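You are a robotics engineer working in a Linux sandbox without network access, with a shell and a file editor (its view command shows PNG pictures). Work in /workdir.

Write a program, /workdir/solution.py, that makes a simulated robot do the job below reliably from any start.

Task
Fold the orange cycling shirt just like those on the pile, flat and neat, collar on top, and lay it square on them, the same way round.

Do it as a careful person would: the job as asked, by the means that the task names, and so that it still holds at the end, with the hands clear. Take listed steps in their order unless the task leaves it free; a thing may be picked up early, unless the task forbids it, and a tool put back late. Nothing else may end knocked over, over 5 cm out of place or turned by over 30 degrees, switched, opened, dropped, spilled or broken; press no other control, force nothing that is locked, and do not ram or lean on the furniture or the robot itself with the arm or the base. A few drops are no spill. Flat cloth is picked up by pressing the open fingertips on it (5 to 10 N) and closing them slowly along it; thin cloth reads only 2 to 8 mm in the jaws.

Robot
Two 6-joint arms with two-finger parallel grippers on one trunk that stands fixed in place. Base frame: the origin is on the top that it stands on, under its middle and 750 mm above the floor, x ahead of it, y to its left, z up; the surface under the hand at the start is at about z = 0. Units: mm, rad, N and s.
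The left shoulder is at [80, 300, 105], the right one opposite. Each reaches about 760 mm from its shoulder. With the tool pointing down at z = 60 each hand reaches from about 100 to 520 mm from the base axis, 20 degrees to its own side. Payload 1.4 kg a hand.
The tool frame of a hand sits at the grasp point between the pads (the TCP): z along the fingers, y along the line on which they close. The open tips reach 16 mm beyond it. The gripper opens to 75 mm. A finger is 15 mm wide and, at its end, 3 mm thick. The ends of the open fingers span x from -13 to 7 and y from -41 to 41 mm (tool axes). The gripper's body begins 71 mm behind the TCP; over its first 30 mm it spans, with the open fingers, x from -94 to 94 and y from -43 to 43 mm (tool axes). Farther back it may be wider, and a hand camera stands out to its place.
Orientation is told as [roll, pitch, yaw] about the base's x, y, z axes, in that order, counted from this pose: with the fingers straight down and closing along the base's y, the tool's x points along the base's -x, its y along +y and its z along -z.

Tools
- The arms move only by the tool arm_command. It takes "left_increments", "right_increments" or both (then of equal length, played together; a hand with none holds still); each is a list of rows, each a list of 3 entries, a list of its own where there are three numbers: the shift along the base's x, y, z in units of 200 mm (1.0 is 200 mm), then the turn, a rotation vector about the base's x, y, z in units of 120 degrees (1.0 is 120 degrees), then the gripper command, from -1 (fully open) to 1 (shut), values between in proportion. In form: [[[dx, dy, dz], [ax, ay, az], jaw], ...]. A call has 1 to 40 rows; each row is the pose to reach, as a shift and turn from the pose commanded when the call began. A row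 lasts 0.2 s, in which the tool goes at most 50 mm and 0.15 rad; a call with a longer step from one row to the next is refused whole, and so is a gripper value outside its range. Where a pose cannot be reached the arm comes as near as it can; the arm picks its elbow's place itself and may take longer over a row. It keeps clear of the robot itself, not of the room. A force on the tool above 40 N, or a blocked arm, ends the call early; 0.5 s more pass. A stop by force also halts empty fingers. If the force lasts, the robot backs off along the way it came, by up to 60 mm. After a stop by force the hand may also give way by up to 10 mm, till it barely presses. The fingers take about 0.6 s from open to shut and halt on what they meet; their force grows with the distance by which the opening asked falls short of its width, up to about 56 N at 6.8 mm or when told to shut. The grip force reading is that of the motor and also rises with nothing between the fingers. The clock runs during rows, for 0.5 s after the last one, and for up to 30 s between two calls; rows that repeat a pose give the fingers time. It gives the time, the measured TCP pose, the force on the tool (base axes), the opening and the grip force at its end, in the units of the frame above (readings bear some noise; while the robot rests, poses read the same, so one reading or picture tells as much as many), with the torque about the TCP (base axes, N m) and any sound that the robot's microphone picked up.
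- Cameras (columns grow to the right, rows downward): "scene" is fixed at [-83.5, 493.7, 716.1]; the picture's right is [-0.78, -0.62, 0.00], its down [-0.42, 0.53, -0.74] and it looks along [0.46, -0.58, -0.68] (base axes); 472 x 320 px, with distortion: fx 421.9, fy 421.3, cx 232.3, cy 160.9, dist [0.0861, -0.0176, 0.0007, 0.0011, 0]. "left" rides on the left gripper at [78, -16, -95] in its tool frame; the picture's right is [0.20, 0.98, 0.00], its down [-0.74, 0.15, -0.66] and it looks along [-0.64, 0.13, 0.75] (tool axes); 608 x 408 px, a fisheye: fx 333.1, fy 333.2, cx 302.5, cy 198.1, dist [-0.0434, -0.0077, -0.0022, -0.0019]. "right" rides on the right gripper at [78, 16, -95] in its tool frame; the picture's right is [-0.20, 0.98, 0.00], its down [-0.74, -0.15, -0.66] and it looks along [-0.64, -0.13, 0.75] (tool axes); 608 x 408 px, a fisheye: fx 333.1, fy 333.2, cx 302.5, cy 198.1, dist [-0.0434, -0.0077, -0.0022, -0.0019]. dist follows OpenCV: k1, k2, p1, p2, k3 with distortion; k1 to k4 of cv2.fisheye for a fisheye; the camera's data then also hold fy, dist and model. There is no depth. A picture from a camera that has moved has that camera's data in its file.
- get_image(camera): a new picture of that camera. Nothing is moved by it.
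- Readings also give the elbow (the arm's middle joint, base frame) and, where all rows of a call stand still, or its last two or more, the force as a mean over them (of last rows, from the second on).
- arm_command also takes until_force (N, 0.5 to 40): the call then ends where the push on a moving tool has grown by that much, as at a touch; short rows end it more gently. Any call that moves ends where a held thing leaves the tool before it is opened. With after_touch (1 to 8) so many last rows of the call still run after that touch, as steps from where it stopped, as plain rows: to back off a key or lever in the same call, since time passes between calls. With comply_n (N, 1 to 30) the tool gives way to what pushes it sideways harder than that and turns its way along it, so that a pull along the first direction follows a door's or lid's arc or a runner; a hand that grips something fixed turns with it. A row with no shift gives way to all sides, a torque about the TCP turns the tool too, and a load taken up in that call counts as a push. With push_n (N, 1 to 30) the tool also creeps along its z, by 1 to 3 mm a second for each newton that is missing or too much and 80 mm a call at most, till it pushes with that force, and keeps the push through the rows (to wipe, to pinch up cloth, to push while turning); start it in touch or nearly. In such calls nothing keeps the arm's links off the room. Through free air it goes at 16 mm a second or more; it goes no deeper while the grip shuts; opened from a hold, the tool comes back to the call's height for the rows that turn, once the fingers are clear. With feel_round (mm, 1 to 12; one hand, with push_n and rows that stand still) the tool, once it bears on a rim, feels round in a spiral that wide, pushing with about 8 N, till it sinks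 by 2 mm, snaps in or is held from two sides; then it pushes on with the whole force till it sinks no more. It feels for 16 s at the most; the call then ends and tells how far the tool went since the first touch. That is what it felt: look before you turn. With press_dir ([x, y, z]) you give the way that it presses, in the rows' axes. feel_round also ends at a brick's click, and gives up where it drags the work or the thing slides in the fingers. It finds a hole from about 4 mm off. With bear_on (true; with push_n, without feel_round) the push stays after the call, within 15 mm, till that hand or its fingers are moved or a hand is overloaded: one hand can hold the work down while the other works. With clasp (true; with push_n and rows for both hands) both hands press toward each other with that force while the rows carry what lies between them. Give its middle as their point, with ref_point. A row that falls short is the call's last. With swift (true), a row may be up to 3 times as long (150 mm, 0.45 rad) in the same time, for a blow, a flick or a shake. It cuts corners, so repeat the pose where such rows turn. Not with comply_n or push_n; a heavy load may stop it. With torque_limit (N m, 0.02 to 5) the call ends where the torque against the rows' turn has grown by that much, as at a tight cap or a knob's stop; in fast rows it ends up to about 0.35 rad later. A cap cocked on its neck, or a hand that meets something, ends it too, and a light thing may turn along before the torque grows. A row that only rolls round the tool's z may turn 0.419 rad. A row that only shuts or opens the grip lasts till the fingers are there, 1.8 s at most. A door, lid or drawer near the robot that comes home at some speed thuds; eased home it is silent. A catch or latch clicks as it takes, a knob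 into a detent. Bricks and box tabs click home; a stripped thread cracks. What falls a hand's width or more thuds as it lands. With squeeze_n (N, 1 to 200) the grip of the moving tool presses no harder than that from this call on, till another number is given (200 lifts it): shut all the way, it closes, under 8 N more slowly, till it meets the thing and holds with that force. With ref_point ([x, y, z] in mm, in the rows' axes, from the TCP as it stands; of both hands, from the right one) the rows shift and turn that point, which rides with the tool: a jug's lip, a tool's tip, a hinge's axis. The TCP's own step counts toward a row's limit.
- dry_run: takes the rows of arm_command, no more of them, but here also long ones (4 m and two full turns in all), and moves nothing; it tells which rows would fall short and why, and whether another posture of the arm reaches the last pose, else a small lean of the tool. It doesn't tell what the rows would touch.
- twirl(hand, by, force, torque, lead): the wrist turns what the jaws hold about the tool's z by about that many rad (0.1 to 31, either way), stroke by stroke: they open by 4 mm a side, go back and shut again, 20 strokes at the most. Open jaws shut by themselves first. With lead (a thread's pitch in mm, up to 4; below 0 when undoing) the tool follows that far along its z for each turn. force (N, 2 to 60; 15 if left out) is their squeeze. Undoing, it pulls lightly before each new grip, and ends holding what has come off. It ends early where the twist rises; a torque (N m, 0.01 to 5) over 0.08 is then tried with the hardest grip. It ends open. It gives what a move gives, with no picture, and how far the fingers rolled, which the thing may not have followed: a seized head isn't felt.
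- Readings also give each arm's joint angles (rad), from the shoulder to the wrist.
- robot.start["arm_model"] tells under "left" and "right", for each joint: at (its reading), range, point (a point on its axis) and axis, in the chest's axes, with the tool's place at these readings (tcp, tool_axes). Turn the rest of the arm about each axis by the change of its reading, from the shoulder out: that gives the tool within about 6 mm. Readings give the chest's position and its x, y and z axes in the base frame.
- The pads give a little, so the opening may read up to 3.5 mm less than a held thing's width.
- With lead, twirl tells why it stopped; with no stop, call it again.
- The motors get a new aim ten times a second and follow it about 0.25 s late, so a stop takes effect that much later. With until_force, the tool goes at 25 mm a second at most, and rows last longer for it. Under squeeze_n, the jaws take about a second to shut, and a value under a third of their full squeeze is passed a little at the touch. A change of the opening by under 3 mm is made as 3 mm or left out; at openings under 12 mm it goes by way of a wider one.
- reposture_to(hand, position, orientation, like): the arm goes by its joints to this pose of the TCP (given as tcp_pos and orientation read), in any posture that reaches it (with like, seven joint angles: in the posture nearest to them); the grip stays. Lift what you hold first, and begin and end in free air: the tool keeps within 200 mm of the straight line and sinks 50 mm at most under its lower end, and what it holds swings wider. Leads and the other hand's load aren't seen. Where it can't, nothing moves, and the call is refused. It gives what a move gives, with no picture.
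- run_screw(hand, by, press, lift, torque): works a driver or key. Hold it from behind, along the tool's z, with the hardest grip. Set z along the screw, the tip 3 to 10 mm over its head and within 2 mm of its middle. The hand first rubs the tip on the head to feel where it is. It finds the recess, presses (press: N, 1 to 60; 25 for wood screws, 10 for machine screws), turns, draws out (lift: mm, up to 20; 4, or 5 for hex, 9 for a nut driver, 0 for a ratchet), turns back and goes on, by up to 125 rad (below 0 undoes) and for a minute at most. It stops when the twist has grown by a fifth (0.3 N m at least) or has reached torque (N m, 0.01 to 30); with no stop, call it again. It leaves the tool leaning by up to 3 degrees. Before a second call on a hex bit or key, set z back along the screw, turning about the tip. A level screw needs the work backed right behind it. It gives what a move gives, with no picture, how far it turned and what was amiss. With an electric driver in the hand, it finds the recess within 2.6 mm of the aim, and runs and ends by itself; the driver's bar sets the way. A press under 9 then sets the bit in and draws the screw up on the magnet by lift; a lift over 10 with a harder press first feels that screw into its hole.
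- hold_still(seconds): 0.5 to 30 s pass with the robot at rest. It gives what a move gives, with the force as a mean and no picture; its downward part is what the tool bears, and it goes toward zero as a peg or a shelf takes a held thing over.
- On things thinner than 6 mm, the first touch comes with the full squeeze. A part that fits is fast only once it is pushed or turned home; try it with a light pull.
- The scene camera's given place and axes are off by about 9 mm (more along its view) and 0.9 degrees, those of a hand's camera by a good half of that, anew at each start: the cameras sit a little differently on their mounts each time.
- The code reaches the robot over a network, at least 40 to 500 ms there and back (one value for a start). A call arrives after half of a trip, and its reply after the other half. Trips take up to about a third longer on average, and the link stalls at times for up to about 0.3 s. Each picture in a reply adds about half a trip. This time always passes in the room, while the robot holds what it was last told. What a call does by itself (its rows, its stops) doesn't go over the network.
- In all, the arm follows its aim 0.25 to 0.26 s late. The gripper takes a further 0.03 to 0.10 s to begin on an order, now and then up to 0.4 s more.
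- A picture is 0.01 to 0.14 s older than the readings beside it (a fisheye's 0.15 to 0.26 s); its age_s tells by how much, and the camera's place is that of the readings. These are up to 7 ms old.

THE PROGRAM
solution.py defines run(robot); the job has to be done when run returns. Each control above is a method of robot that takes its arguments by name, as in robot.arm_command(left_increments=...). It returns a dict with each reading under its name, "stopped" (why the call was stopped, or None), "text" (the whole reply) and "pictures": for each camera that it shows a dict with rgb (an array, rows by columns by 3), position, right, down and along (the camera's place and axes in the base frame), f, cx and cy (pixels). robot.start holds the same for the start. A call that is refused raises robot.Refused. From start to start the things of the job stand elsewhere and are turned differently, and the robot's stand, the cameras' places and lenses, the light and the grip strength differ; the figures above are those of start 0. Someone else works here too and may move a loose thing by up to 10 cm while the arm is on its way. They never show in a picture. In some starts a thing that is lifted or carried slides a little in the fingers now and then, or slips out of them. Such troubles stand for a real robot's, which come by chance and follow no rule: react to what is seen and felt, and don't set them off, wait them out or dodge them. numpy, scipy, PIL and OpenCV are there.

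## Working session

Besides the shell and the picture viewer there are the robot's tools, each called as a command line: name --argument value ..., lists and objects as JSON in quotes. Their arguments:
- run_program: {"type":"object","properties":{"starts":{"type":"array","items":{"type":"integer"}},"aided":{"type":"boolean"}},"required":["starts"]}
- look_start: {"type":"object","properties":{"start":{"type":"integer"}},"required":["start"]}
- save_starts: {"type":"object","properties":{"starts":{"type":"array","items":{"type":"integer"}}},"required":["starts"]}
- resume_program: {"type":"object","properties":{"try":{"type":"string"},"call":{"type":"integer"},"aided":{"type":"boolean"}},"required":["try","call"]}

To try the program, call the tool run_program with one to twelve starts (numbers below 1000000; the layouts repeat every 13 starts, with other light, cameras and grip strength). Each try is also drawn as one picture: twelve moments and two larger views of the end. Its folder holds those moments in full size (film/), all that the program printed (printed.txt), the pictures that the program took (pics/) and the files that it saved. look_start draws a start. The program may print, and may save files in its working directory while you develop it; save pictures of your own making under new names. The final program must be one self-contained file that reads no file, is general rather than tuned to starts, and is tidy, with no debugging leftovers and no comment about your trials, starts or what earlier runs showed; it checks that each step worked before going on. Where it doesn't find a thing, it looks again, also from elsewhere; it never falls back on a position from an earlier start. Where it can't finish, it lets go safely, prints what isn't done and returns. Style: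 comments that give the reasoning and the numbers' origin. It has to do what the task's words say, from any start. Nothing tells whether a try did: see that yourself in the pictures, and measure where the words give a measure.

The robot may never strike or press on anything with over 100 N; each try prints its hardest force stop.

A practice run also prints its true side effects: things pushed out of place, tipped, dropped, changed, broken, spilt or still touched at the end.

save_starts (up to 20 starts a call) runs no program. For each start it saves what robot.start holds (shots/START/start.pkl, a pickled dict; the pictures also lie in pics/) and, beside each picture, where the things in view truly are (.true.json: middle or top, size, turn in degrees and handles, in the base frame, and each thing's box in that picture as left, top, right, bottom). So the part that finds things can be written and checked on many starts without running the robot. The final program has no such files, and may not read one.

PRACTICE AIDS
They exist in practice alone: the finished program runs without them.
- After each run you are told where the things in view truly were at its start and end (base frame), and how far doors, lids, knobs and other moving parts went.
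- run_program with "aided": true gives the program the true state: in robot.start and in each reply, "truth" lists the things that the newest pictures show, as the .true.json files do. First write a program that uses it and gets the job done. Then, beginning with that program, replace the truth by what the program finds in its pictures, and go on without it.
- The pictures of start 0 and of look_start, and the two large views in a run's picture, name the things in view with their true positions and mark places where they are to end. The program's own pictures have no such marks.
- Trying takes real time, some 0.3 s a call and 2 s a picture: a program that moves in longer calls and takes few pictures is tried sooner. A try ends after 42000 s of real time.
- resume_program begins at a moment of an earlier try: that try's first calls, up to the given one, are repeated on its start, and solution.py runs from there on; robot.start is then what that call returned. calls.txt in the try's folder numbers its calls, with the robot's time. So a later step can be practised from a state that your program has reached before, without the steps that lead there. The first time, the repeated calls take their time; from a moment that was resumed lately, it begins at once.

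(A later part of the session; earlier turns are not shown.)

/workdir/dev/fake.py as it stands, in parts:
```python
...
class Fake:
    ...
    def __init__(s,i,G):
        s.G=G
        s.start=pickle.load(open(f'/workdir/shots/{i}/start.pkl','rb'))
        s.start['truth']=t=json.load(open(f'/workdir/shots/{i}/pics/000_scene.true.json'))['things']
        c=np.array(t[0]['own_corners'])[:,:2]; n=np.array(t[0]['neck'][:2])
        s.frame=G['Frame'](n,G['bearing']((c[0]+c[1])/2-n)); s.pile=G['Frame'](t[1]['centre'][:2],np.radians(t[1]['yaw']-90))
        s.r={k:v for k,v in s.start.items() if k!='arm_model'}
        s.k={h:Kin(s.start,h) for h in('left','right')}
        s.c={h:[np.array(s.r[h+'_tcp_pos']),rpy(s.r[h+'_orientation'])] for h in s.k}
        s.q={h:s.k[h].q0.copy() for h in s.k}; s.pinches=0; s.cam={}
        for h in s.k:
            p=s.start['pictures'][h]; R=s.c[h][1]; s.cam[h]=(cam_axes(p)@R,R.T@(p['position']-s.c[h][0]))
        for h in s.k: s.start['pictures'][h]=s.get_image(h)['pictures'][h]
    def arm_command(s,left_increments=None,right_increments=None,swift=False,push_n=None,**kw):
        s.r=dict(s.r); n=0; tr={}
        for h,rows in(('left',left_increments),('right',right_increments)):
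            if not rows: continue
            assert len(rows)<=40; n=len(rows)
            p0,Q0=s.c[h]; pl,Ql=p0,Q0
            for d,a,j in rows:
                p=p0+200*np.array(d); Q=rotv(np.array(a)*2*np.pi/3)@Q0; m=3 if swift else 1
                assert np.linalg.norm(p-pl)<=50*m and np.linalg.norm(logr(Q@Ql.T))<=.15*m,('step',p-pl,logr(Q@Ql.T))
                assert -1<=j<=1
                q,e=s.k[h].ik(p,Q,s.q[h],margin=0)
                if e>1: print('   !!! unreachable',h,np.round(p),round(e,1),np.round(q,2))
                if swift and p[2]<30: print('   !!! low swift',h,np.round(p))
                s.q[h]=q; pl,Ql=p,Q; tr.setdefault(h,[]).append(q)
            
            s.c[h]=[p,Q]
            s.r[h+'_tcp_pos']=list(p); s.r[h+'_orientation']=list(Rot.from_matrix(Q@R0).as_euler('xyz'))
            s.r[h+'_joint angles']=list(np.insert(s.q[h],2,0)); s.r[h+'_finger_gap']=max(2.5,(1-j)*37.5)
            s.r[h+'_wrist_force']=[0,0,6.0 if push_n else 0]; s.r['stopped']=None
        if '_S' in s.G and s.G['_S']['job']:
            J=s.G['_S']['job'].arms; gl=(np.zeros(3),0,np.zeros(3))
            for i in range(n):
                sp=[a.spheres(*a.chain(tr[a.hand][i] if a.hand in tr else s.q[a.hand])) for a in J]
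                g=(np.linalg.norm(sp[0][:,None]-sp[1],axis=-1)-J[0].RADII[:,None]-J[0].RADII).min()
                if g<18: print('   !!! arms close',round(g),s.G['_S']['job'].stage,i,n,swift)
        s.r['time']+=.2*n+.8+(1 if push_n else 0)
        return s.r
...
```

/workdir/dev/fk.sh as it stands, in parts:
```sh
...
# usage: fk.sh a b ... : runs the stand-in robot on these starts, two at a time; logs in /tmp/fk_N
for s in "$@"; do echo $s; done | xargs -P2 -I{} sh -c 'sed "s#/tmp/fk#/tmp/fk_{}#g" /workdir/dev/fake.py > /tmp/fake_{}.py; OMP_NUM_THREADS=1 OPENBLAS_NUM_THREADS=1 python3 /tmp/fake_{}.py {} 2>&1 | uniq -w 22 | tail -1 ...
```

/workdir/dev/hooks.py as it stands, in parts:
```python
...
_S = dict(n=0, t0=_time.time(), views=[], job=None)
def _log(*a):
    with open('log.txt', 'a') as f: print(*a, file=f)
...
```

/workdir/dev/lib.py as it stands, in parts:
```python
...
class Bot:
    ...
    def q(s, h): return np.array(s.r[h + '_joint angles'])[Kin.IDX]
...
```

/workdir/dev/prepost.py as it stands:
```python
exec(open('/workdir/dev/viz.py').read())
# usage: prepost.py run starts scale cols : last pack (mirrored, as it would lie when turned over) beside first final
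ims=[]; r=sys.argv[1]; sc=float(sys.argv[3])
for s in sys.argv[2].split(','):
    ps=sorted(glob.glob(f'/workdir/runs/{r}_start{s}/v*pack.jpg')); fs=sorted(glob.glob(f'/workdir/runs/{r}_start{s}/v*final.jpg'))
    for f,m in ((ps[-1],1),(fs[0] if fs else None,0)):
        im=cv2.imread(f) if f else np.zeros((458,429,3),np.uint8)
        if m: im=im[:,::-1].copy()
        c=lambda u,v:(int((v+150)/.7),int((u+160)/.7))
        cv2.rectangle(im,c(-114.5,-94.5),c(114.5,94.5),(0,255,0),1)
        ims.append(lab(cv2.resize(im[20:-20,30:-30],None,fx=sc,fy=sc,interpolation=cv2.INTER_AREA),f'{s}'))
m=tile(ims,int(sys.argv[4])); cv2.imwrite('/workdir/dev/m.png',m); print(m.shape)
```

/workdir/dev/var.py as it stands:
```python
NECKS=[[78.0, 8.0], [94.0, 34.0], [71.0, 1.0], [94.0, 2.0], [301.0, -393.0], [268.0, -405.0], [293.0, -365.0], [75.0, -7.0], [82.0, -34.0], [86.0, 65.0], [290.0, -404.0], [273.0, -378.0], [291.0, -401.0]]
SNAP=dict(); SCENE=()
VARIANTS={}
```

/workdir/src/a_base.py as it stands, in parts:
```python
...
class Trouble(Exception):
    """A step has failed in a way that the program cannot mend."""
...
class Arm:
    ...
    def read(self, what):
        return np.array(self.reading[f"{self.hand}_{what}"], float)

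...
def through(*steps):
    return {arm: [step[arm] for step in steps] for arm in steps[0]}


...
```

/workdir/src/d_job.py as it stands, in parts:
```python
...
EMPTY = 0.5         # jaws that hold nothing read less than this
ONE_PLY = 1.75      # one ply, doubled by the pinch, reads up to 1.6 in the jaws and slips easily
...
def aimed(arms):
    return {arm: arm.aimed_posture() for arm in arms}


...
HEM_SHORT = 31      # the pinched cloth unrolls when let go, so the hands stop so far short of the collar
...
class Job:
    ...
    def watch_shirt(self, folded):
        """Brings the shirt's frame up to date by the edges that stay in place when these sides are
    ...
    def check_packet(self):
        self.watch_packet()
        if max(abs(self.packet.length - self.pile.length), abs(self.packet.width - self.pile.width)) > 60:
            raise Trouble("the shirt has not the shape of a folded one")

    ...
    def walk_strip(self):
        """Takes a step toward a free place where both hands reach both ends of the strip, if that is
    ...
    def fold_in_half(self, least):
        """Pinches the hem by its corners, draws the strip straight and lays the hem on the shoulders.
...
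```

```bash
cd /workdir; python3 - <<'E'
p='dev/fake.py'; s=open(p).read()
s=s.replace("                s.q[h]=q; pl,Ql=p,Q;","                s.held[h]=(j>.95 and (s.held.get(h) or (p[2]<35 and s.j.get(h,0)<=.95))); s.j[h]=j\n                s.q[h]=q; pl,Ql=p,Q;")
s=s.replace("max(2.5,(1-j)*37.5)","max(2.5*bool(s.held[h]),(1-j)*37.5)").replace("s.pinches=0;","s.pinches=0; s.held={}; s.j={};")
open(p,'w').write(s)
E
sh build.sh; sh dev/fk.sh 0 4; grep -c CAUGHT /tmp/fk_0/log.txt; grep -A9 "STRIP" /tmp/fk_0/log.txt /tmp/fk_4/log.txt | cut -c1-200
cat > dev/stress.py <<'E'


# ---- lab: a series of hem pinches at several depths, the last of which goes on; some lose a corner on purpose
_ORDER = (6, 17, 23, 30)
_variant0 = _variant
def _variant(neck):
    _variant0(neck); _S['key'] = int(np.argmin(np.linalg.norm(np.array(NECKS) - neck[:2], axis=1)))
_move0 = move
def move(ways, length, opening=None, touching=False, swift=False):
    lose = _S.get('lose')
    if lose and len(ways) == 2 and opening == 0 and not np.ndim(opening) and length == lose[0] and len(next(iter(ways.values()))) == lose[1]:
        _S['lose'] = None
        part = {a: w[:lose[2]] + [(w[lose[2] - 1] + w[lose[2]]) / 2] for a, w in ways.items()}
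        _move0(part, length, 0)
        arm = list(ways)[lose[3]]; here = aimed([arm])
        _move0(through(here, here, here), 20, 40); _move0(through(here, here, here), 20, 0)
        _log('LOST ON PURPOSE', lose, arm.read('finger_gap'))
        return 'held thing left'
    return _move0(ways, length, opening, touching, swift)
_half0 = Job.fold_in_half
def _half(self, least):
    global HEM_DEPTH, HEM_SHORT
    n = _S['tries'] = _S.get('tries', 0) + 1
    k = _S['key']; k = {0: 0, 1: 1, 2: 2, 3: 3, 7: 1, 8: 0, 9: 2, 4: 0, 5: 1, 6: 2, 10: 3, 11: 3, 12: 1}[k]
    HEM_DEPTH = _ORDER[(k + n - 1) % 4] if n <= 4 else 23; HEM_SHORT = HEM_DEPTH + 8
    if n == 4: _S['lose'] = {2: (20, 2, 1, 1), 5: (20, 2, 1, 0), 7: (35, 4, 2, 1), 11: (35, 4, 2, 0)}.get(_S['key'])
    _log('DEPTH', n, HEM_DEPTH)
    return _half0(self, 99 if n < 4 else ONE_PLY if n < 6 else EMPTY)
Job.fold_in_half = _half
def _fold_hem(self):
    for n in range(7):
        for _ in range(4):
            if not self.walk_strip(): break
            self.watch_shirt((1, -1))
        if self.fold_in_half(0): return self.check_packet()
        self.watch_shirt((1, -1))
    raise Trouble("the hem could not be pinched")
Job.fold_hem = _fold_hem
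E
cat src/a_base.py src/b_see.py src/c_pile.py src/d_job.py dev/hooks.py dev/var.py dev/stress.py > solution.py; sed -i 's/opening == 0 and not np.ndim(opening)/not np.ndim(opening) and opening == 0/' solution.py dev/stress.py; sh dev/fk.sh 2 11; grep -h "DEPTH\|LOST\|FAILED\|CAUGHT" /tmp/fk_2/log.txt /tmp/fk_11/log.txt
```

```text
start 0 sim 250 cpu 24.5 l1.9 l18.3 STEPS 6.41 6.41 STRIP [77.01  8.71] -5.17 [ 4.1507e+02 -8.0000e-02] -0.0 81.41 70 lr15.6 TRAILED [77, 122] 199 [-0.45 -0.5   0.   -0.25 -0.24  0.14 -0.26] LAYSTRAIN [489.2] GOAL [ 400 -160] 0.0 33.33 r0.0 LAYSTRAIN [490.82] STEPS 490.82 26.6 GOAL [  3. 390.   2.] [305.21  75.71] 17.75 l16.1 LAYSTRAIN [0.] lr17.3 STEPS 449.96 27.67 GOAL [  1. 390.  -2.] [334.95 455.3 ] -26.85 l17.9
start 4 sim 209 cpu 29.1 r0.0 r3.1 STEPS 291.16 115.47 GOAL [310.  78.   0.  15.] [ 312.64 -402.72] 65.7 r0.0 STEPS 206.84 70.22 GOAL [120. 350. -20. -35.] [ 141.41 -276.56] 30.56 r0.0 STEPS 29.8 29.8 STRIP [ 138.75 -276.8 ] 30.6 [ 4.1479e+02 -1.2000e-01] -0.0 81.36 100 lr11.6 TRAILED [133, 75] 208 [-2.25  1.85 -0.01  1.53  0.61  1.23  0.17] LAYSTRAIN [47.21] GOAL [ 380 -110] 30.0 14.45 r0.0 LAYSTRAIN [47.13] lr18.3
0
/tmp/fk_0/log.txt:STRIP [77.01  8.71] -5.17 [ 4.1507e+02 -8.0000e-02] -0.0 81.41 70
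/tmp/fk_0/log.txt-  PLANDETAIL [494.  53.   2.] [ 479. -110.    2.] sep 163 gap 37 14 11  -9/  1 cam-1.0  11/ -0 cam-1.0 [0.4 0.8 1.1 1.1 1.4 2. ] [ 0.4  0.8  1.2  1.1  1.4 -1.1]
/tmp/fk_0/log.txt-  PLANDETAIL [497.  53.  24.] [ 482. -110.   24.] sep 163 gap 34 14 11  -9/  2 cam-1.0  10/  3 cam-1.0 [0.4 0.8 1.  1.2 1.4 2. ] [ 0.5  0.7  1.1  1.1  1.5 -1. ]
/tmp/fk_0/log.txt-  PLANDETAIL [564.  46.  22.] [ 549. -116.   22.] sep 163 gap 34 14 11  -9/ 12 cam-1.0  10/ 12 cam-1.0 [0.4 1.  0.8 1.1 1.5 1.9] [ 0.4  0.9  1.   1.1  1.5 -1.1]
/tmp/fk_0/log.txt-  PLANDETAIL [526.  50.  48.] [ 511. -112.   48.] sep 163 gap 34 14 11  -9/  5 cam-1.0   9/  7 cam-1.0 [0.4 0.9 0.8 1.3 1.4 1.9] [ 0.4  0.8  1.   1.2  1.5 -1.1]
/tmp/fk_0/log.txt-  PLANDETAIL [449.  57.  92.] [ 434. -105.   92.] sep 163 gap 34 14 11  -9/ -3 cam-1.0  10/ -0 cam-1.0 [0.4 0.7 1.  1.5 1.4 1.9] [ 0.5  0.6  1.1  1.4  1.4 -1. ]
/tmp/fk_0/log.txt-  PLANDETAIL [353.  66. 108.] [338. -97. 108.] sep 163 gap 34 14 11  -9/-10 cam-1.0  12/ -8 cam-1.0 [0.5 0.4 1.4 1.5 1.4 2. ] [ 0.6  0.4  1.4  1.4  1.3 -0.9]
/tmp/fk_0/log.txt-  PLANDETAIL [257.  74.  78.] [242. -88.  78.] sep 163 gap 34 14 9  -3/-21 cam-1.0  13/ -9 cam-1.0 [0.6 0.3 1.7 1.5 1.3 2. ] [ 0.8  0.1  1.9  1.1  1.3 -0.7]
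/tmp/fk_0/log.txt-  PLANDETAIL [207.  79.  45.] [192. -83.  46.] sep 163 gap 34 14 13  -4/-24 cam-1.0   7/ -4 cam-1.0 [0.7 0.2 1.9 1.3 1.3 2. ] [ 1.   0.   2.   1.   1.4 -0.5]
/tmp/fk_0/log.txt-  PLANDETAIL [180.  81.  18.] [165. -81.  18.] sep 163 gap 35 14 13  -7/-24 cam-1.0   4/ -1 cam-1.0 [0.7 0.2 2.1 1.1 1.2 2. ] [ 1.1  0.   2.1  0.9  1.5 -0.3]
--
/tmp/fk_4/log.txt:STRIP [ 138.75 -276.8 ] 30.6 [ 4.1479e+02 -1.2000e-01] -0.0 81.36 100
/tmp/fk_4/log.txt-  PLANDETAIL [452.   3.   2.] [ 535. -137.    2.] sep 163 gap 48 9 14  -8/  0 cam 1.0   0/  0 cam 0.8 [ 0.7  1.   0.8  1.2  1.5 -0.4] [0.3 0.9 0.9 1.3 1.6 2. ]
/tmp/fk_4/log.txt-  PLANDETAIL [455.   5.  24.] [ 540. -134.   24.] sep 163 gap 53 9 14 -10/  3 cam 1.0   1/  3 cam 0.8 [ 0.7  1.   0.8  1.3  1.6 -0.4] [0.2 0.9 0.9 1.3 1.5 2. ]
/tmp/fk_4/log.txt-  PLANDETAIL [538.  54.  22.] [624. -84.  22.] sep 163 gap 41 9 14 -15/ 11 cam 1.0  -4/ 22 cam 0.8 [ 0.5  1.   0.8  1.1  1.6 -0.5] [0.3 1.  0.8 1.  1.5 2. ]
/tmp/fk_4/log.txt-  PLANDETAIL [505.  34.  48.] [ 590. -104.   48.] sep 163 gap 43 9 14 -15/  8 cam 1.0  -4/ 15 cam 0.8 [ 0.6  0.9  0.8  1.2  1.6 -0.5] [0.3 0.9 0.8 1.2 1.6 1.9]
/tmp/fk_4/log.txt-  PLANDETAIL [438.  -5.  92.] [ 523. -144.   92.] sep 163 gap 33 11 14 -15/  3 cam 1.0  -1/ 12 cam 0.9 [ 0.7  0.8  0.8  1.3  1.5 -0.3] [0.2 0.7 1.  1.2 1.5 1.6]
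/tmp/fk_4/log.txt-  PLANDETAIL [355. -54. 108.] [ 440. -193.  108.] sep 163 gap 34 11 14 -12/  8 cam 1.0   1/  1 cam 1.0 [ 0.9  0.8  0.8  1.4  1.7 -0.2] [0.2 0.5 1.1 1.5 1.6 1.2]
/tmp/fk_4/log.txt-  PLANDETAIL [ 272. -103.   78.] [ 356. -243.   78.] sep 163 gap 34 11 14 -10/ 10 cam 1.0   6/-11 cam 0.9 [1.2 0.8 0.8 1.4 1.8 0. ] [0.1 0.4 1.5 1.5 1.6 0.8]
/tmp/fk_4/log.txt-  PLANDETAIL [ 229. -129.   45.] [ 312. -269.   45.] sep 163 gap 34 11 14 -10/  6 cam 1.0   9/-16 cam 0.8 [1.2 0.8 1.  1.2 1.7 0.2] [0.  0.4 1.7 1.4 1.6 0.5]
/tmp/fk_4/log.txt-  PLANDETAIL [ 206. -143.   18.] [ 289. -283.   18.] sep 163 gap 33 9 14 -15/  5 cam 1.0   7/-14 cam 0.8 [1.3 0.7 1.2 1.  1.7 0.2] [0.  0.3 1.9 1.2 1.6 0.4]
start 2 sim 359 cpu 46.3 l11.2 l15.3 STEPS 3.5 3.5 STRIP [67.55  3.24] -1.09 [ 4.1598e+02 -3.0000e-02] -0.0 81.47 70 lr16.6 STEPS 3.5 3.5 STRIP [67.    3.79] -1.16 [ 4.152e+02 -1.000e-02] 0.0 81.47 70 lr16.6 STEPS 3.5 3.5 STRIP [65.57  4.26] -1.36 [4.1516e+02 7.0000e-02] 0.0 81.55 90 lr16.5 STEPS 4.5 4.5 STRIP [63.74  4.33] -1.45 [ 4.1583e+02 -9.0000e-02] -0.0 81.4 80 lr16.5 STEPS 4.5 4.5 STRIP [62.93  4.43] -1.39 [ 4.1525e+02 -6.0000e-02] -0.0 81.41 80 lr16.6 TRAILED [118, 78] 196 [-0.29  1.16  0.   -0.2  -0.32 -0.17 -0.68] LAYSTRAIN [520.68] GOAL [ 400 -160] 0.0 34.15 r0.0 LAYSTRAIN [519.69] STEPS 519.69 26.6 GOAL [  3. 390.  -2.] [373.03 113.35] -13.58 l16.2 LAYSTRAIN [0.] lr39.9 STEPS 450.27 28.07 GOAL [  1. 390.   2.] [313.84 488.82] 31.24 l16.1
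start 11 sim 332 cpu 56.2 r0.0 r0.0 STEPS 337.76 122.66 GOAL [120. 350. -60. -25.] [ 149.47 -264.61] 13.83 r0.0 STEPS 239.15 69.76 GOAL [310.  78.   0.  20.] [ 159.11 -288.18] 33.69 r0.0 STEPS 34.07 34.07 STRIP [ 157.49 -287.83] 33.77 [ 4.1523e+02 -1.6000e-01] -0.0 81.44 80 lr11.7 STEPS 23.97 23.97 STRIP [ 157.36 -288.12] 33.66 [4.1499e+02 2.3000e-01] 0.0 81.49 100 lr31.8 STEPS 89.72 89.72 STRIP [ 156.34 -288.22] 33.59 [4.1541e+02 8.0000e-02] 0.0 81.45 90 lr19.8 STEPS 51.25 51.25 STRIP [ 155.15 -288.02] 33.16 [4.1562e+02 9.0000e-02] 0.0 81.47 80 lr15.0 STEPS 118.56 68.53 GOAL [120. 350. -80.  -5.] [ 131.91 -260.33] 28.02 r0.0 STEPS 35.42 35.42 STRIP [ 130.01 -259.93] 28.09 [ 4.1519e+02 -1.1000e-01] -0.0 81.36 100 lr11.6 TRAILED [132, 75] 207 [ 0.25  1.66 -0.    0.15  0.42  0.2  -0.04] LAYSTRAIN [33.01] GOAL [ 380 -110] 30.0 13.49 r0.0 LAYSTRAIN [34.05] lr17.5
DEPTH 1 23
FAILED fold_in_half
DEPTH 2 30
FAILED fold_in_half
DEPTH 3 6
FAILED fold_in_half
DEPTH 4 17
LOST ON PURPOSE (20, 2, 1, 1) 0.0
FAILED fold_in_half
DEPTH 5 23
DEPTH 1 30
FAILED fold_in_half
DEPTH 2 6
FAILED fold_in_half
DEPTH 3 17
FAILED fold_in_half
DEPTH 4 23
LOST ON PURPOSE (35, 4, 2, 0) 0.0
FAILED fold_in_half
DEPTH 5 23
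```

run_program --starts '[104,79,106,94,69,109,84,111,113,101,102,103]'

```text
start 104: the program ran to its end; ended at 358 s after 219 calls; force stops 0; side effects: none; picture: runs/038_start104/film.png
truly, at the start (base frame, mm): orange cycling shirt middle [280.0, -11.0, 2.0], its own corners (two of the hem, then the upper outer ends) [[526.0, 133.0, 2.0], [495.0, -199.0, 2.0], [143.0, -252.0, 3.0], [189.0, 251.0, 3.0]], the middle of its top edge [78.0, 8.0, 2.0], 100% lying open; folded blue shirt middle [341.0, 448.0, 31.0], turned 63.0 degrees; folded yellow shirt middle [337.0, 455.0, 10.0], turned 60.0 degrees
truly, at the end (base frame, mm): orange cycling shirt middle [352.0, 441.0, 53.0], its own corners (two of the hem, then the upper outer ends) [[249.0, 452.0, 52.0], [279.0, 518.0, 50.0], [293.0, 416.0, 52.0], [321.0, 506.0, 55.0]], the middle of its top edge [246.0, 468.0, 50.0], 28% lying open; folded blue shirt middle [352.0, 438.0, 31.0], turned 73.0 degrees; folded yellow shirt middle [342.0, 443.0, 10.0], turned 70.0 degrees
truly, parts that move: olive e-bike rear brake lever turns from 0 (shut) to 24 (open) degrees: -0 at the start, -0 to -0 on the way, -0 at the end

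start 79: the program ran to its end; ended at 411 s after 238 calls; force stops 0; side effects: shirt pile was pushed out of place; picture: runs/038_start79/film.png
truly, at the start (base frame, mm): orange cycling shirt middle [297.0, 34.0, 2.0], its own corners (two of the hem, then the upper outer ends) [[529.0, 200.0, 2.0], [528.0, -133.0, 2.0], [182.0, -218.0, 3.0], [183.0, 287.0, 3.0]], the middle of its top edge [94.0, 34.0, 2.0], 100% lying open; folded blue shirt middle [287.0, 499.0, 31.0], turned 101.0 degrees; folded yellow shirt middle [273.0, 498.0, 10.0], turned 99.0 degrees
truly, at the end (base frame, mm): orange cycling shirt middle [349.0, -151.0, 27.0], its own corners (two of the hem, then the upper outer ends) [[371.0, -174.0, 4.0], [380.0, -140.0, 3.0], [372.0, -193.0, 22.0], [346.0, -84.0, 5.0]], the middle of its top edge [329.0, -137.0, 1.0], 16% lying open; folded blue shirt middle [376.0, 77.0, 31.0], turned 107.0 degrees; folded yellow shirt middle [364.0, 73.0, 10.0], turned 105.0 degrees
Not done: laying it square on the pile (the shirt has not the shape of a folded one).
Not done: putting the pile back (the pile is 427 mm and 6 degrees off its place).

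start 106: the program ran to its end; ended at 391 s after 209 calls; force stops 0; side effects: none; picture: runs/038_start106/film.png
truly, at the start (base frame, mm): orange cycling shirt middle [274.0, -3.0, 2.0], its own corners (two of the hem, then the upper outer ends) [[509.0, 159.0, 2.0], [502.0, -174.0, 2.0], [154.0, -253.0, 3.0], [164.0, 252.0, 3.0]], the middle of its top edge [71.0, 1.0, 2.0], 100% lying open; folded blue shirt middle [323.0, 481.0, 31.0], turned 121.0 degrees; folded yellow shirt middle [310.0, 486.0, 10.0], turned 118.0 degrees
truly, at the end (base frame, mm): orange cycling shirt middle [317.0, 490.0, 54.0], its own corners (two of the hem, then the upper outer ends) [[266.0, 427.0, 47.0], [224.0, 487.0, 47.0], [273.0, 424.0, 58.0], [251.0, 467.0, 54.0]], the middle of its top edge [217.0, 425.0, 38.0], 29% lying open; folded blue shirt middle [319.0, 483.0, 31.0], turned 123.0 degrees
truly, parts that move: olive e-bike rear brake lever turns from 0 (shut) to 24 (open) degrees: -0 at the start, -0 to -0 on the way, -0 at the end

start 94: the program ran to its end; ended at 386 s after 230 calls; force stops 0; side effects: none; picture: runs/038_start94/film.png
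truly, at the start (base frame, mm): orange cycling shirt middle [297.0, 11.0, 2.0], its own corners (two of the hem, then the upper outer ends) [[521.0, 187.0, 2.0], [535.0, -146.0, 2.0], [193.0, -246.0, 3.0], [172.0, 258.0, 3.0]], the middle of its top edge [94.0, 2.0, 2.0], 100% lying open; folded blue shirt middle [295.0, 458.0, 31.0], turned 63.0 degrees; folded yellow shirt middle [292.0, 465.0, 10.0], turned 60.0 degrees
truly, at the end (base frame, mm): orange cycling shirt middle [301.0, 451.0, 53.0], its own corners (two of the hem, then the upper outer ends) [[199.0, 473.0, 50.0], [238.0, 554.0, 50.0], [244.0, 427.0, 52.0], [287.0, 523.0, 58.0]], the middle of its top edge [205.0, 505.0, 46.0], 28% lying open
truly, parts that move: olive e-bike rear brake lever turns from 0 (shut) to 24 (open) degrees: -0 at the start, -0 to -0 on the way, -0 at the end

start 69: the program ran to its end; ended at 334 s after 170 calls; force stops 0; side effects: none; picture: runs/038_start69/film.png
truly, at the start (base frame, mm): orange cycling shirt middle [429.0, -236.0, 2.0], its own corners (two of the hem, then the upper outer ends) [[448.0, 49.0, 2.0], [705.0, -163.0, 2.0], [552.0, -485.0, 3.0], [162.0, -165.0, 3.0]], the middle of its top edge [301.0, -393.0, 2.0], 100% lying open; folded blue shirt middle [285.0, 125.0, 31.0], turned 130.0 degrees; folded yellow shirt middle [269.0, 127.0, 10.0], turned 128.0 degrees
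truly, at the end (base frame, mm): orange cycling shirt middle [301.0, 122.0, 53.0], its own corners (two of the hem, then the upper outer ends) [[256.0, 36.0, 50.0], [200.0, 98.0, 52.0], [309.0, 49.0, 57.0], [226.0, 134.0, 63.0]], the middle of its top edge [222.0, 38.0, 43.0], 28% lying open; folded blue shirt middle [285.0, 125.0, 31.0], turned 130.0 degrees; olive e-bike rear brake lever middle [9.0, -475.0, 332.0], turned to -0.0 degrees (shut 0.0, open 24.0); folded yellow shirt middle [269.0, 127.0, 10.0], turned 128.0 degrees
truly, parts that move: olive e-bike rear brake lever turns from 0 (shut) to 24 (open) degrees: -0 at the start, -0 to -0 on the way, -0 at the end

start 109: the program ran to its end; ended at 424 s after 214 calls; force stops 0; side effects: none; picture: runs/038_start109/film.png
truly, at the start (base frame, mm): orange cycling shirt middle [410.0, -261.0, 2.0], its own corners (two of the hem, then the upper outer ends) [[453.0, 22.0, 2.0], [691.0, -211.0, 2.0], [510.0, -519.0, 3.0], [149.0, -166.0, 3.0]], the middle of its top edge [268.0, -405.0, 2.0], 100% lying open; folded blue shirt middle [271.0, 107.0, 31.0], turned 139.0 degrees; folded yellow shirt middle [258.0, 101.0, 10.0], turned 136.0 degrees
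truly, at the end (base frame, mm): orange cycling shirt middle [282.0, 106.0, 53.0], its own corners (two of the hem, then the upper outer ends) [[240.0, 8.0, 53.0], [153.0, 97.0, 52.0], [283.0, 31.0, 52.0], [213.0, 104.0, 52.0]], the middle of its top edge [222.0, 7.0, 51.0], 29% lying open; olive e-bike rear brake lever middle [9.0, -475.0, 332.0], turned to -0.0 degrees (shut 0.0, open 24.0); folded blue shirt middle [271.0, 107.0, 31.0], turned 139.0 degrees; folded yellow shirt middle [258.0, 101.0, 10.0], turned 136.0 degrees
truly, parts that move: olive e-bike rear brake lever turns from 0 (shut) to 24 (open) degrees: -0 at the start, -0 to -0 on the way, -0 at the end
Not done: laying it square on the pile (the shirt lies on the pile the wrong way round).

start 84: the program ran to its end; ended at 313 s after 178 calls; force stops 0; side effects: none; picture: runs/038_start84/film.png
truly, at the start (base frame, mm): orange cycling shirt middle [468.0, -263.0, 2.0], its own corners (two of the hem, then the upper outer ends) [[584.0, -2.0, 2.0], [752.0, -290.0, 2.0], [497.0, -537.0, 2.0], [241.0, -103.0, 3.0]], the middle of its top edge [293.0, -365.0, 2.0], 100% lying open; folded blue shirt middle [270.0, 106.0, 31.0], turned 137.0 degrees; folded yellow shirt middle [257.0, 103.0, 10.0], turned 135.0 degrees
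truly, at the end (base frame, mm): orange cycling shirt middle [278.0, 121.0, 52.0], its own corners (two of the hem, then the upper outer ends) [[271.0, 28.0, 52.0], [190.0, 75.0, 52.0], [284.0, 55.0, 51.0], [194.0, 121.0, 64.0]], the middle of its top edge [194.0, 34.0, 43.0], 30% lying open; folded blue shirt middle [270.0, 106.0, 31.0], turned 137.0 degrees; folded yellow shirt middle [257.0, 103.0, 10.0], turned 135.0 degrees
truly, parts that move: olive e-bike rear brake lever turns from 0 (shut) to 24 (open) degrees: -0 at the start, -0 to -0 on the way, -0 at the end

start 111: the program ran to its end; ended at 288 s after 162 calls; force stops 0; side effects: none; picture: runs/038_start111/film.png
truly, at the start (base frame, mm): orange cycling shirt middle [278.0, -9.0, 2.0], its own corners (two of the hem, then the upper outer ends) [[511.0, 155.0, 2.0], [508.0, -178.0, 2.0], [160.0, -260.0, 3.0], [167.0, 244.0, 3.0]], the middle of its top edge [75.0, -7.0, 2.0], 100% lying open; folded blue shirt middle [282.0, 479.0, 31.0], turned 66.0 degrees; folded yellow shirt middle [277.0, 485.0, 10.0], turned 64.0 degrees
truly, at the end (base frame, mm): orange cycling shirt middle [358.0, 9.0, 7.0], its own corners (two of the hem, then the upper outer ends) [[567.0, -28.0, -14.0], [456.0, 3.0, 22.0], [251.0, 76.0, 18.0], [231.0, -26.0, 14.0]], the middle of its top edge [170.0, 41.0, 2.0], 46% lying open; folded blue shirt middle [282.0, 479.0, 31.0], turned 66.0 degrees; folded yellow shirt middle [277.0, 485.0, 10.0], turned 64.0 degrees
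Not done: folding the hem up, turning the shirt round, laying it square on the pile (the hem could not be pinched).

start 113: the program ran to its end; ended at 355 s after 220 calls; force stops 0; side effects: none; picture: runs/038_start113/film.png
truly, at the start (base frame, mm): orange cycling shirt middle [288.0, 51.0, 2.0], its own corners (two of the hem, then the upper outer ends) [[530.0, 202.0, 2.0], [508.0, -130.0, 2.0], [156.0, -193.0, 3.0], [190.0, 311.0, 3.0]], the middle of its top edge [86.0, 65.0, 2.0], 100% lying open; folded blue shirt middle [333.0, 397.0, 31.0], turned 85.0 degrees; folded yellow shirt middle [323.0, 410.0, 10.0], turned 83.0 degrees
truly, at the end (base frame, mm): orange cycling shirt middle [329.0, 388.0, 53.0], its own corners (two of the hem, then the upper outer ends) [[227.0, 361.0, 52.0], [230.0, 429.0, 47.0], [283.0, 345.0, 56.0], [285.0, 453.0, 57.0]], the middle of its top edge [219.0, 397.0, 43.0], 28% lying open; folded yellow shirt middle [314.0, 396.0, 10.0], turned 83.0 degrees
truly, parts that move: olive e-bike rear brake lever turns from 0 (shut) to 24 (open) degrees: -0 at the start, -0 to -0 on the way, -0 at the end

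start 101: the program ran to its end; ended at 333 s after 170 calls; force stops 0; side effects: none; picture: runs/038_start101/film.png
truly, at the start (base frame, mm): orange cycling shirt middle [448.0, -278.0, 2.0], its own corners (two of the hem, then the upper outer ends) [[526.0, -3.0, 2.0], [733.0, -264.0, 2.0], [516.0, -546.0, 3.0], [202.0, -151.0, 3.0]], the middle of its top edge [290.0, -404.0, 2.0], 100% lying open; folded blue shirt middle [266.0, 142.0, 31.0], turned 139.0 degrees; folded yellow shirt middle [253.0, 136.0, 10.0], turned 136.0 degrees
truly, at the end (base frame, mm): orange cycling shirt middle [285.0, 137.0, 53.0], its own corners (two of the hem, then the upper outer ends) [[241.0, 36.0, 47.0], [182.0, 104.0, 55.0], [292.0, 72.0, 51.0], [214.0, 128.0, 57.0]], the middle of its top edge [219.0, 48.0, 45.0], 27% lying open; folded blue shirt middle [266.0, 142.0, 31.0], turned 139.0 degrees; olive e-bike rear brake lever middle [9.0, -475.0, 332.0], turned to -0.0 degrees (shut 0.0, open 24.0); folded yellow shirt middle [253.0, 136.0, 10.0], turned 136.0 degrees
truly, parts that move: olive e-bike rear brake lever turns from 0 (shut) to 24 (open) degrees: -0 at the start, -0 to -0 on the way, -0 at the end
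Not done: laying it square on the pile (the shirt's edge is 28 mm off the pile's).

start 102: the program ran to its end; ended at 351 s after 193 calls; force stops 0; side effects: bike shirt is still touched; picture: runs/038_start102/film.png
truly, at the start (base frame, mm): orange cycling shirt middle [431.0, -251.0, 2.0], its own corners (two of the hem, then the upper outer ends) [[508.0, 24.0, 2.0], [716.0, -235.0, 2.0], [500.0, -519.0, 3.0], [184.0, -126.0, 3.0]], the middle of its top edge [273.0, -378.0, 2.0], 100% lying open; folded blue shirt middle [240.0, 99.0, 31.0], turned 129.0 degrees; folded yellow shirt middle [224.0, 103.0, 10.0], turned 126.0 degrees
truly, at the end (base frame, mm): orange cycling shirt middle [288.0, -184.0, 8.0], its own corners (two of the hem, then the upper outer ends) [[328.0, -185.0, 15.0], [460.0, -75.0, 10.0], [169.0, -191.0, 17.0], [228.0, -298.0, 10.0]], the middle of its top edge [132.0, -281.0, 2.0], 43% lying open; folded blue shirt middle [240.0, 99.0, 31.0], turned 129.0 degrees; folded yellow shirt middle [224.0, 103.0, 10.0], turned 126.0 degrees
truly, parts that move: olive e-bike rear brake lever turns from 0 (shut) to 24 (open) degrees: -0 at the start, -0 to -0 on the way, -0 at the end
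Not done: folding the hem up, turning the shirt round, laying it square on the pile (the hem could not be pinched).

start 103: the program ran to its end; ended at 357 s after 186 calls; force stops 0; side effects: none; picture: runs/038_start103/film.png
truly, at the start (base frame, mm): orange cycling shirt middle [420.0, -245.0, 2.0], its own corners (two of the hem, then the upper outer ends) [[440.0, 39.0, 2.0], [696.0, -173.0, 2.0], [542.0, -494.0, 3.0], [153.0, -173.0, 3.0]], the middle of its top edge [291.0, -401.0, 2.0], 100% lying open; folded blue shirt middle [284.0, 119.0, 31.0], turned 134.0 degrees; folded yellow shirt middle [270.0, 119.0, 10.0], turned 132.0 degrees
truly, at the end (base frame, mm): orange cycling shirt middle [294.0, 129.0, 55.0], its own corners (two of the hem, then the upper outer ends) [[235.0, 72.0, 50.0], [214.0, 90.0, 52.0], [294.0, 47.0, 53.0], [214.0, 123.0, 68.0]], the middle of its top edge [217.0, 43.0, 43.0], 27% lying open; olive e-bike rear brake lever middle [9.0, -475.0, 332.0], turned to -0.0 degrees (shut 0.0, open 24.0); folded blue shirt middle [284.0, 119.0, 31.0], turned 135.0 degrees; folded yellow shirt middle [270.0, 119.0, 10.0], turned 132.0 degrees
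truly, parts that move: olive e-bike rear brake lever turns from 0 (shut) to 24 (open) degrees: -0 at the start, -0 to -0 on the way, -0 at the end
```

```bash
cd /workdir; for s in 104 79 106 94 69 109 84 111 113 101 102 103; do echo "== $s L$((s%13))"; grep -h "^DEPTH\|GAP fold_in_half\|LOST\|CAUGHT\|GAP lay\|MISFIT\|^NOTCH\|^HOME" runs/038_start$s/log.txt | sed 's/GAP fold_in_half/g/; s/DEPTH/| D/; s/NOTCH/N/' | tr '\n' ' '; echo; done
```

```text
== 104 L0
| D 1 6 g 2.7 2.0 | D 2 17 g 3.1 3.1 | D 3 23 g 3.1 3.5 | D 4 30 g 3.1 3.1 N 8.42 -4.74 N 4.18 5.67 N 3.63 0.31 GAP lay 6.6 6.2 N 11.79 -3.88 MISFIT [  8.   5. -11.  -4.] [ 3.  1.  1. 14.  2. -8.] [-6.51  0.26] -0.07 N 11.63 0.04 N 11.34 9.42 HOME [11.84 -3.79] 0.16 
== 79 L1
| D 1 17 | D 2 23 g 2.9 2.2 | D 3 30 g 1.8 1.3 | D 4 6 g 2.9 1.6 | D 5 23 g 1.6 1.6 | D 6 23 g 1.8 3.1 N 14.19 1.7 N 13.68 -13.13 N 13.32 0.37 GAP lay 6.8 6.3 CAUGHT 5.5 0.0 N 4.38 -92.41 HOME [  -2.82 -427.47] 0.11 
== 106 L2
| D 1 23 g 2.7 3.1 | D 2 30 g 2.0 3.9 | D 3 6 g 3.5 3.1 | D 4 17 g 3.1 3.1 LOST ON PURPOSE (20, 2, 1, 1) 2.0 N 16.0 9.34 N 15.61 7.63 N 15.15 0.16 GAP lay 7.0 7.0 N 9.43 -2.91 MISFIT [13.  2. -7. -1.] [ -5. -11.  -8.  16.   8.  -3.] [-6.24  8.58] -0.05 N 9.46 1.08 N 8.37 0.68 HOME [-1.88  1.7 ] 0.04 
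== 94 L3
| D 1 30 g 13.1 4.2 | D 2 6 | D 3 17 g 3.2 2.7 | D 4 23 g 3.2 3.6 N 13.99 3.36 N 14.47 -13.69 N 14.36 0.21 GAP lay 7.4 5.3 N 11.58 -1.03 MISFIT [  4.   4. -12. -11.] [ 3. -1. -4.  7.  1. -4.] [-7.06  0.75] -0.02 N 10.92 1.01 N 12.07 1.42 HOME [ 7.36 -3.25] -0.02 
== 69 L4
| D 1 6 g 1.9 2.3 | D 2 17 g 3.0 1.9 | D 3 23 g 2.7 2.3 | D 4 30 g 3.4 3.8 N 14.55 -2.95 N 14.15 -2.68 N 14.75 -0.05 GAP lay 6.1 6.8 N 6.34 1.66 MISFIT [-8. -5. -2. -5.] [ 17.  11.   4.  -8. -13. -14.] [ -2.5  -11.34] 0.03 
== 109 L5
| D 1 17 g 2.7 2.0 | D 2 23 g 2.0 2.3 | D 3 30 g 3.5 2.0 | D 4 6 g 2.3 1.6 | D 5 23 g 3.1 2.0 LOST ON PURPOSE (20, 2, 1, 0) 0.0 | D 6 23 g 3.9 3.5 N 4.62 -8.61 N 6.98 -6.69 N 7.27 0.25 GAP lay 4.3 5.9 N 10.88 173.82 
== 84 L6
| D 1 23 g 3.2 2.2 | D 2 30 g 3.6 2.2 | D 3 6 g 0.7 1.8 | D 4 17 g 3.2 3.2 N 12.91 12.97 N 14.86 -8.59 N 14.78 0.27 GAP lay 6.5 7.2 N 10.09 0.47 MISFIT [ 0. -6.  9.  4.] [-6.  9. -7.  8.  4.  3.] [4.2  0.27] 0.01 
== 111 L7
| D 1 17 g 3.6 2.9 | D 2 23 g 3.6 4.3 | D 3 30 g 3.2 2.2 | D 4 6 g 2.9 2.9 LOST ON PURPOSE (35, 4, 2, 1) 0.0 | D 5 23 | D 6 23 | D 7 23 
== 113 L9
| D 1 23 g 1.8 2.9 | D 2 30 g 3.9 2.9 | D 3 6 | D 4 17 g 3.1 3.4 N 13.65 -3.6 N 12.89 6.17 N 12.23 0.02 GAP lay 6.8 6.2 N 13.66 -0.03 MISFIT [ 2.  4. -4. -3.] [ 5. -2. -6.  5. -0. -6.] [-2.89  0.69] -0.0 N 12.6 0.73 N 13.0 0.85 HOME [-9.65 -8.75] 0.0 
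== 101 L10
| D 1 30 g 4.1 1.9 | D 2 6 g 2.6 2.0 | D 3 17 g 3.6 3.6 | D 4 23 g 3.6 2.7 N 0.08 0.04 N 2.72 -5.79 N 2.57 -0.14 GAP lay 6.1 6.5 N 8.89 -2.27 MISFIT [-11. -12.  -3.  -3.] [ 22.  19.  13.  -6. -12. -28.] [  0.05 -16.98] -0.04 
== 102 L11
| D 1 30 | D 2 6 | D 3 17 g 2.8 2.8 | D 4 23 g 5.6 3.2 LOST ON PURPOSE (35, 4, 2, 0) 0.0 | D 5 23 g 2.0 0.0 | D 6 23 | D 7 23 
== 103 L12
| D 1 6 g 2.7 1.7 | D 2 17 g 3.1 2.7 | D 3 23 g 4.1 2.0 | D 4 30 g 1.7 2.4 | D 5 23 g 3.1 3.1 N 13.88 -1.64 N 14.43 -8.45 N 14.11 0.23 GAP lay 6.5 7.1 N 9.92 -0.07 MISFIT [-4. -3.  4.  5.] [  8.  -0.  -4.   2.  -5. -11.] [ 3.74 -3.19] -0.0 
```

```bash
cd /workdir; python3 dev/prepost.py 038 104,79,106,94,69,109,84,113,101,103 0.66 6; ls runs/038_start79 runs/038_start111 runs/038_start102 | grep jpg | tr '\n' ' '
```

```text
(1112, 1476, 3)
v01_table.jpg v02_top.jpg v03_top.jpg v04_top.jpg v05_top.jpg v06_top.jpg v07_top.jpg v08_top.jpg v09_top.jpg v10_top.jpg v11_top.jpg v12_top.jpg v13_top.jpg v14_top.jpg v01_table.jpg v02_top.jpg v03_top.jpg v04_top.jpg v05_top.jpg v06_top.jpg v07_top.jpg v08_top.jpg v09_top.jpg v10_top.jpg v01_table.jpg v02_top.jpg v03_top.jpg v04_top.jpg v05_top.jpg v06_top.jpg v07_top.jpg v08_top.jpg v09_top.jpg v10_top.jpg v11_pack.jpg v12_pack.jpg v13_pack.jpg v14_pack.jpg 
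```

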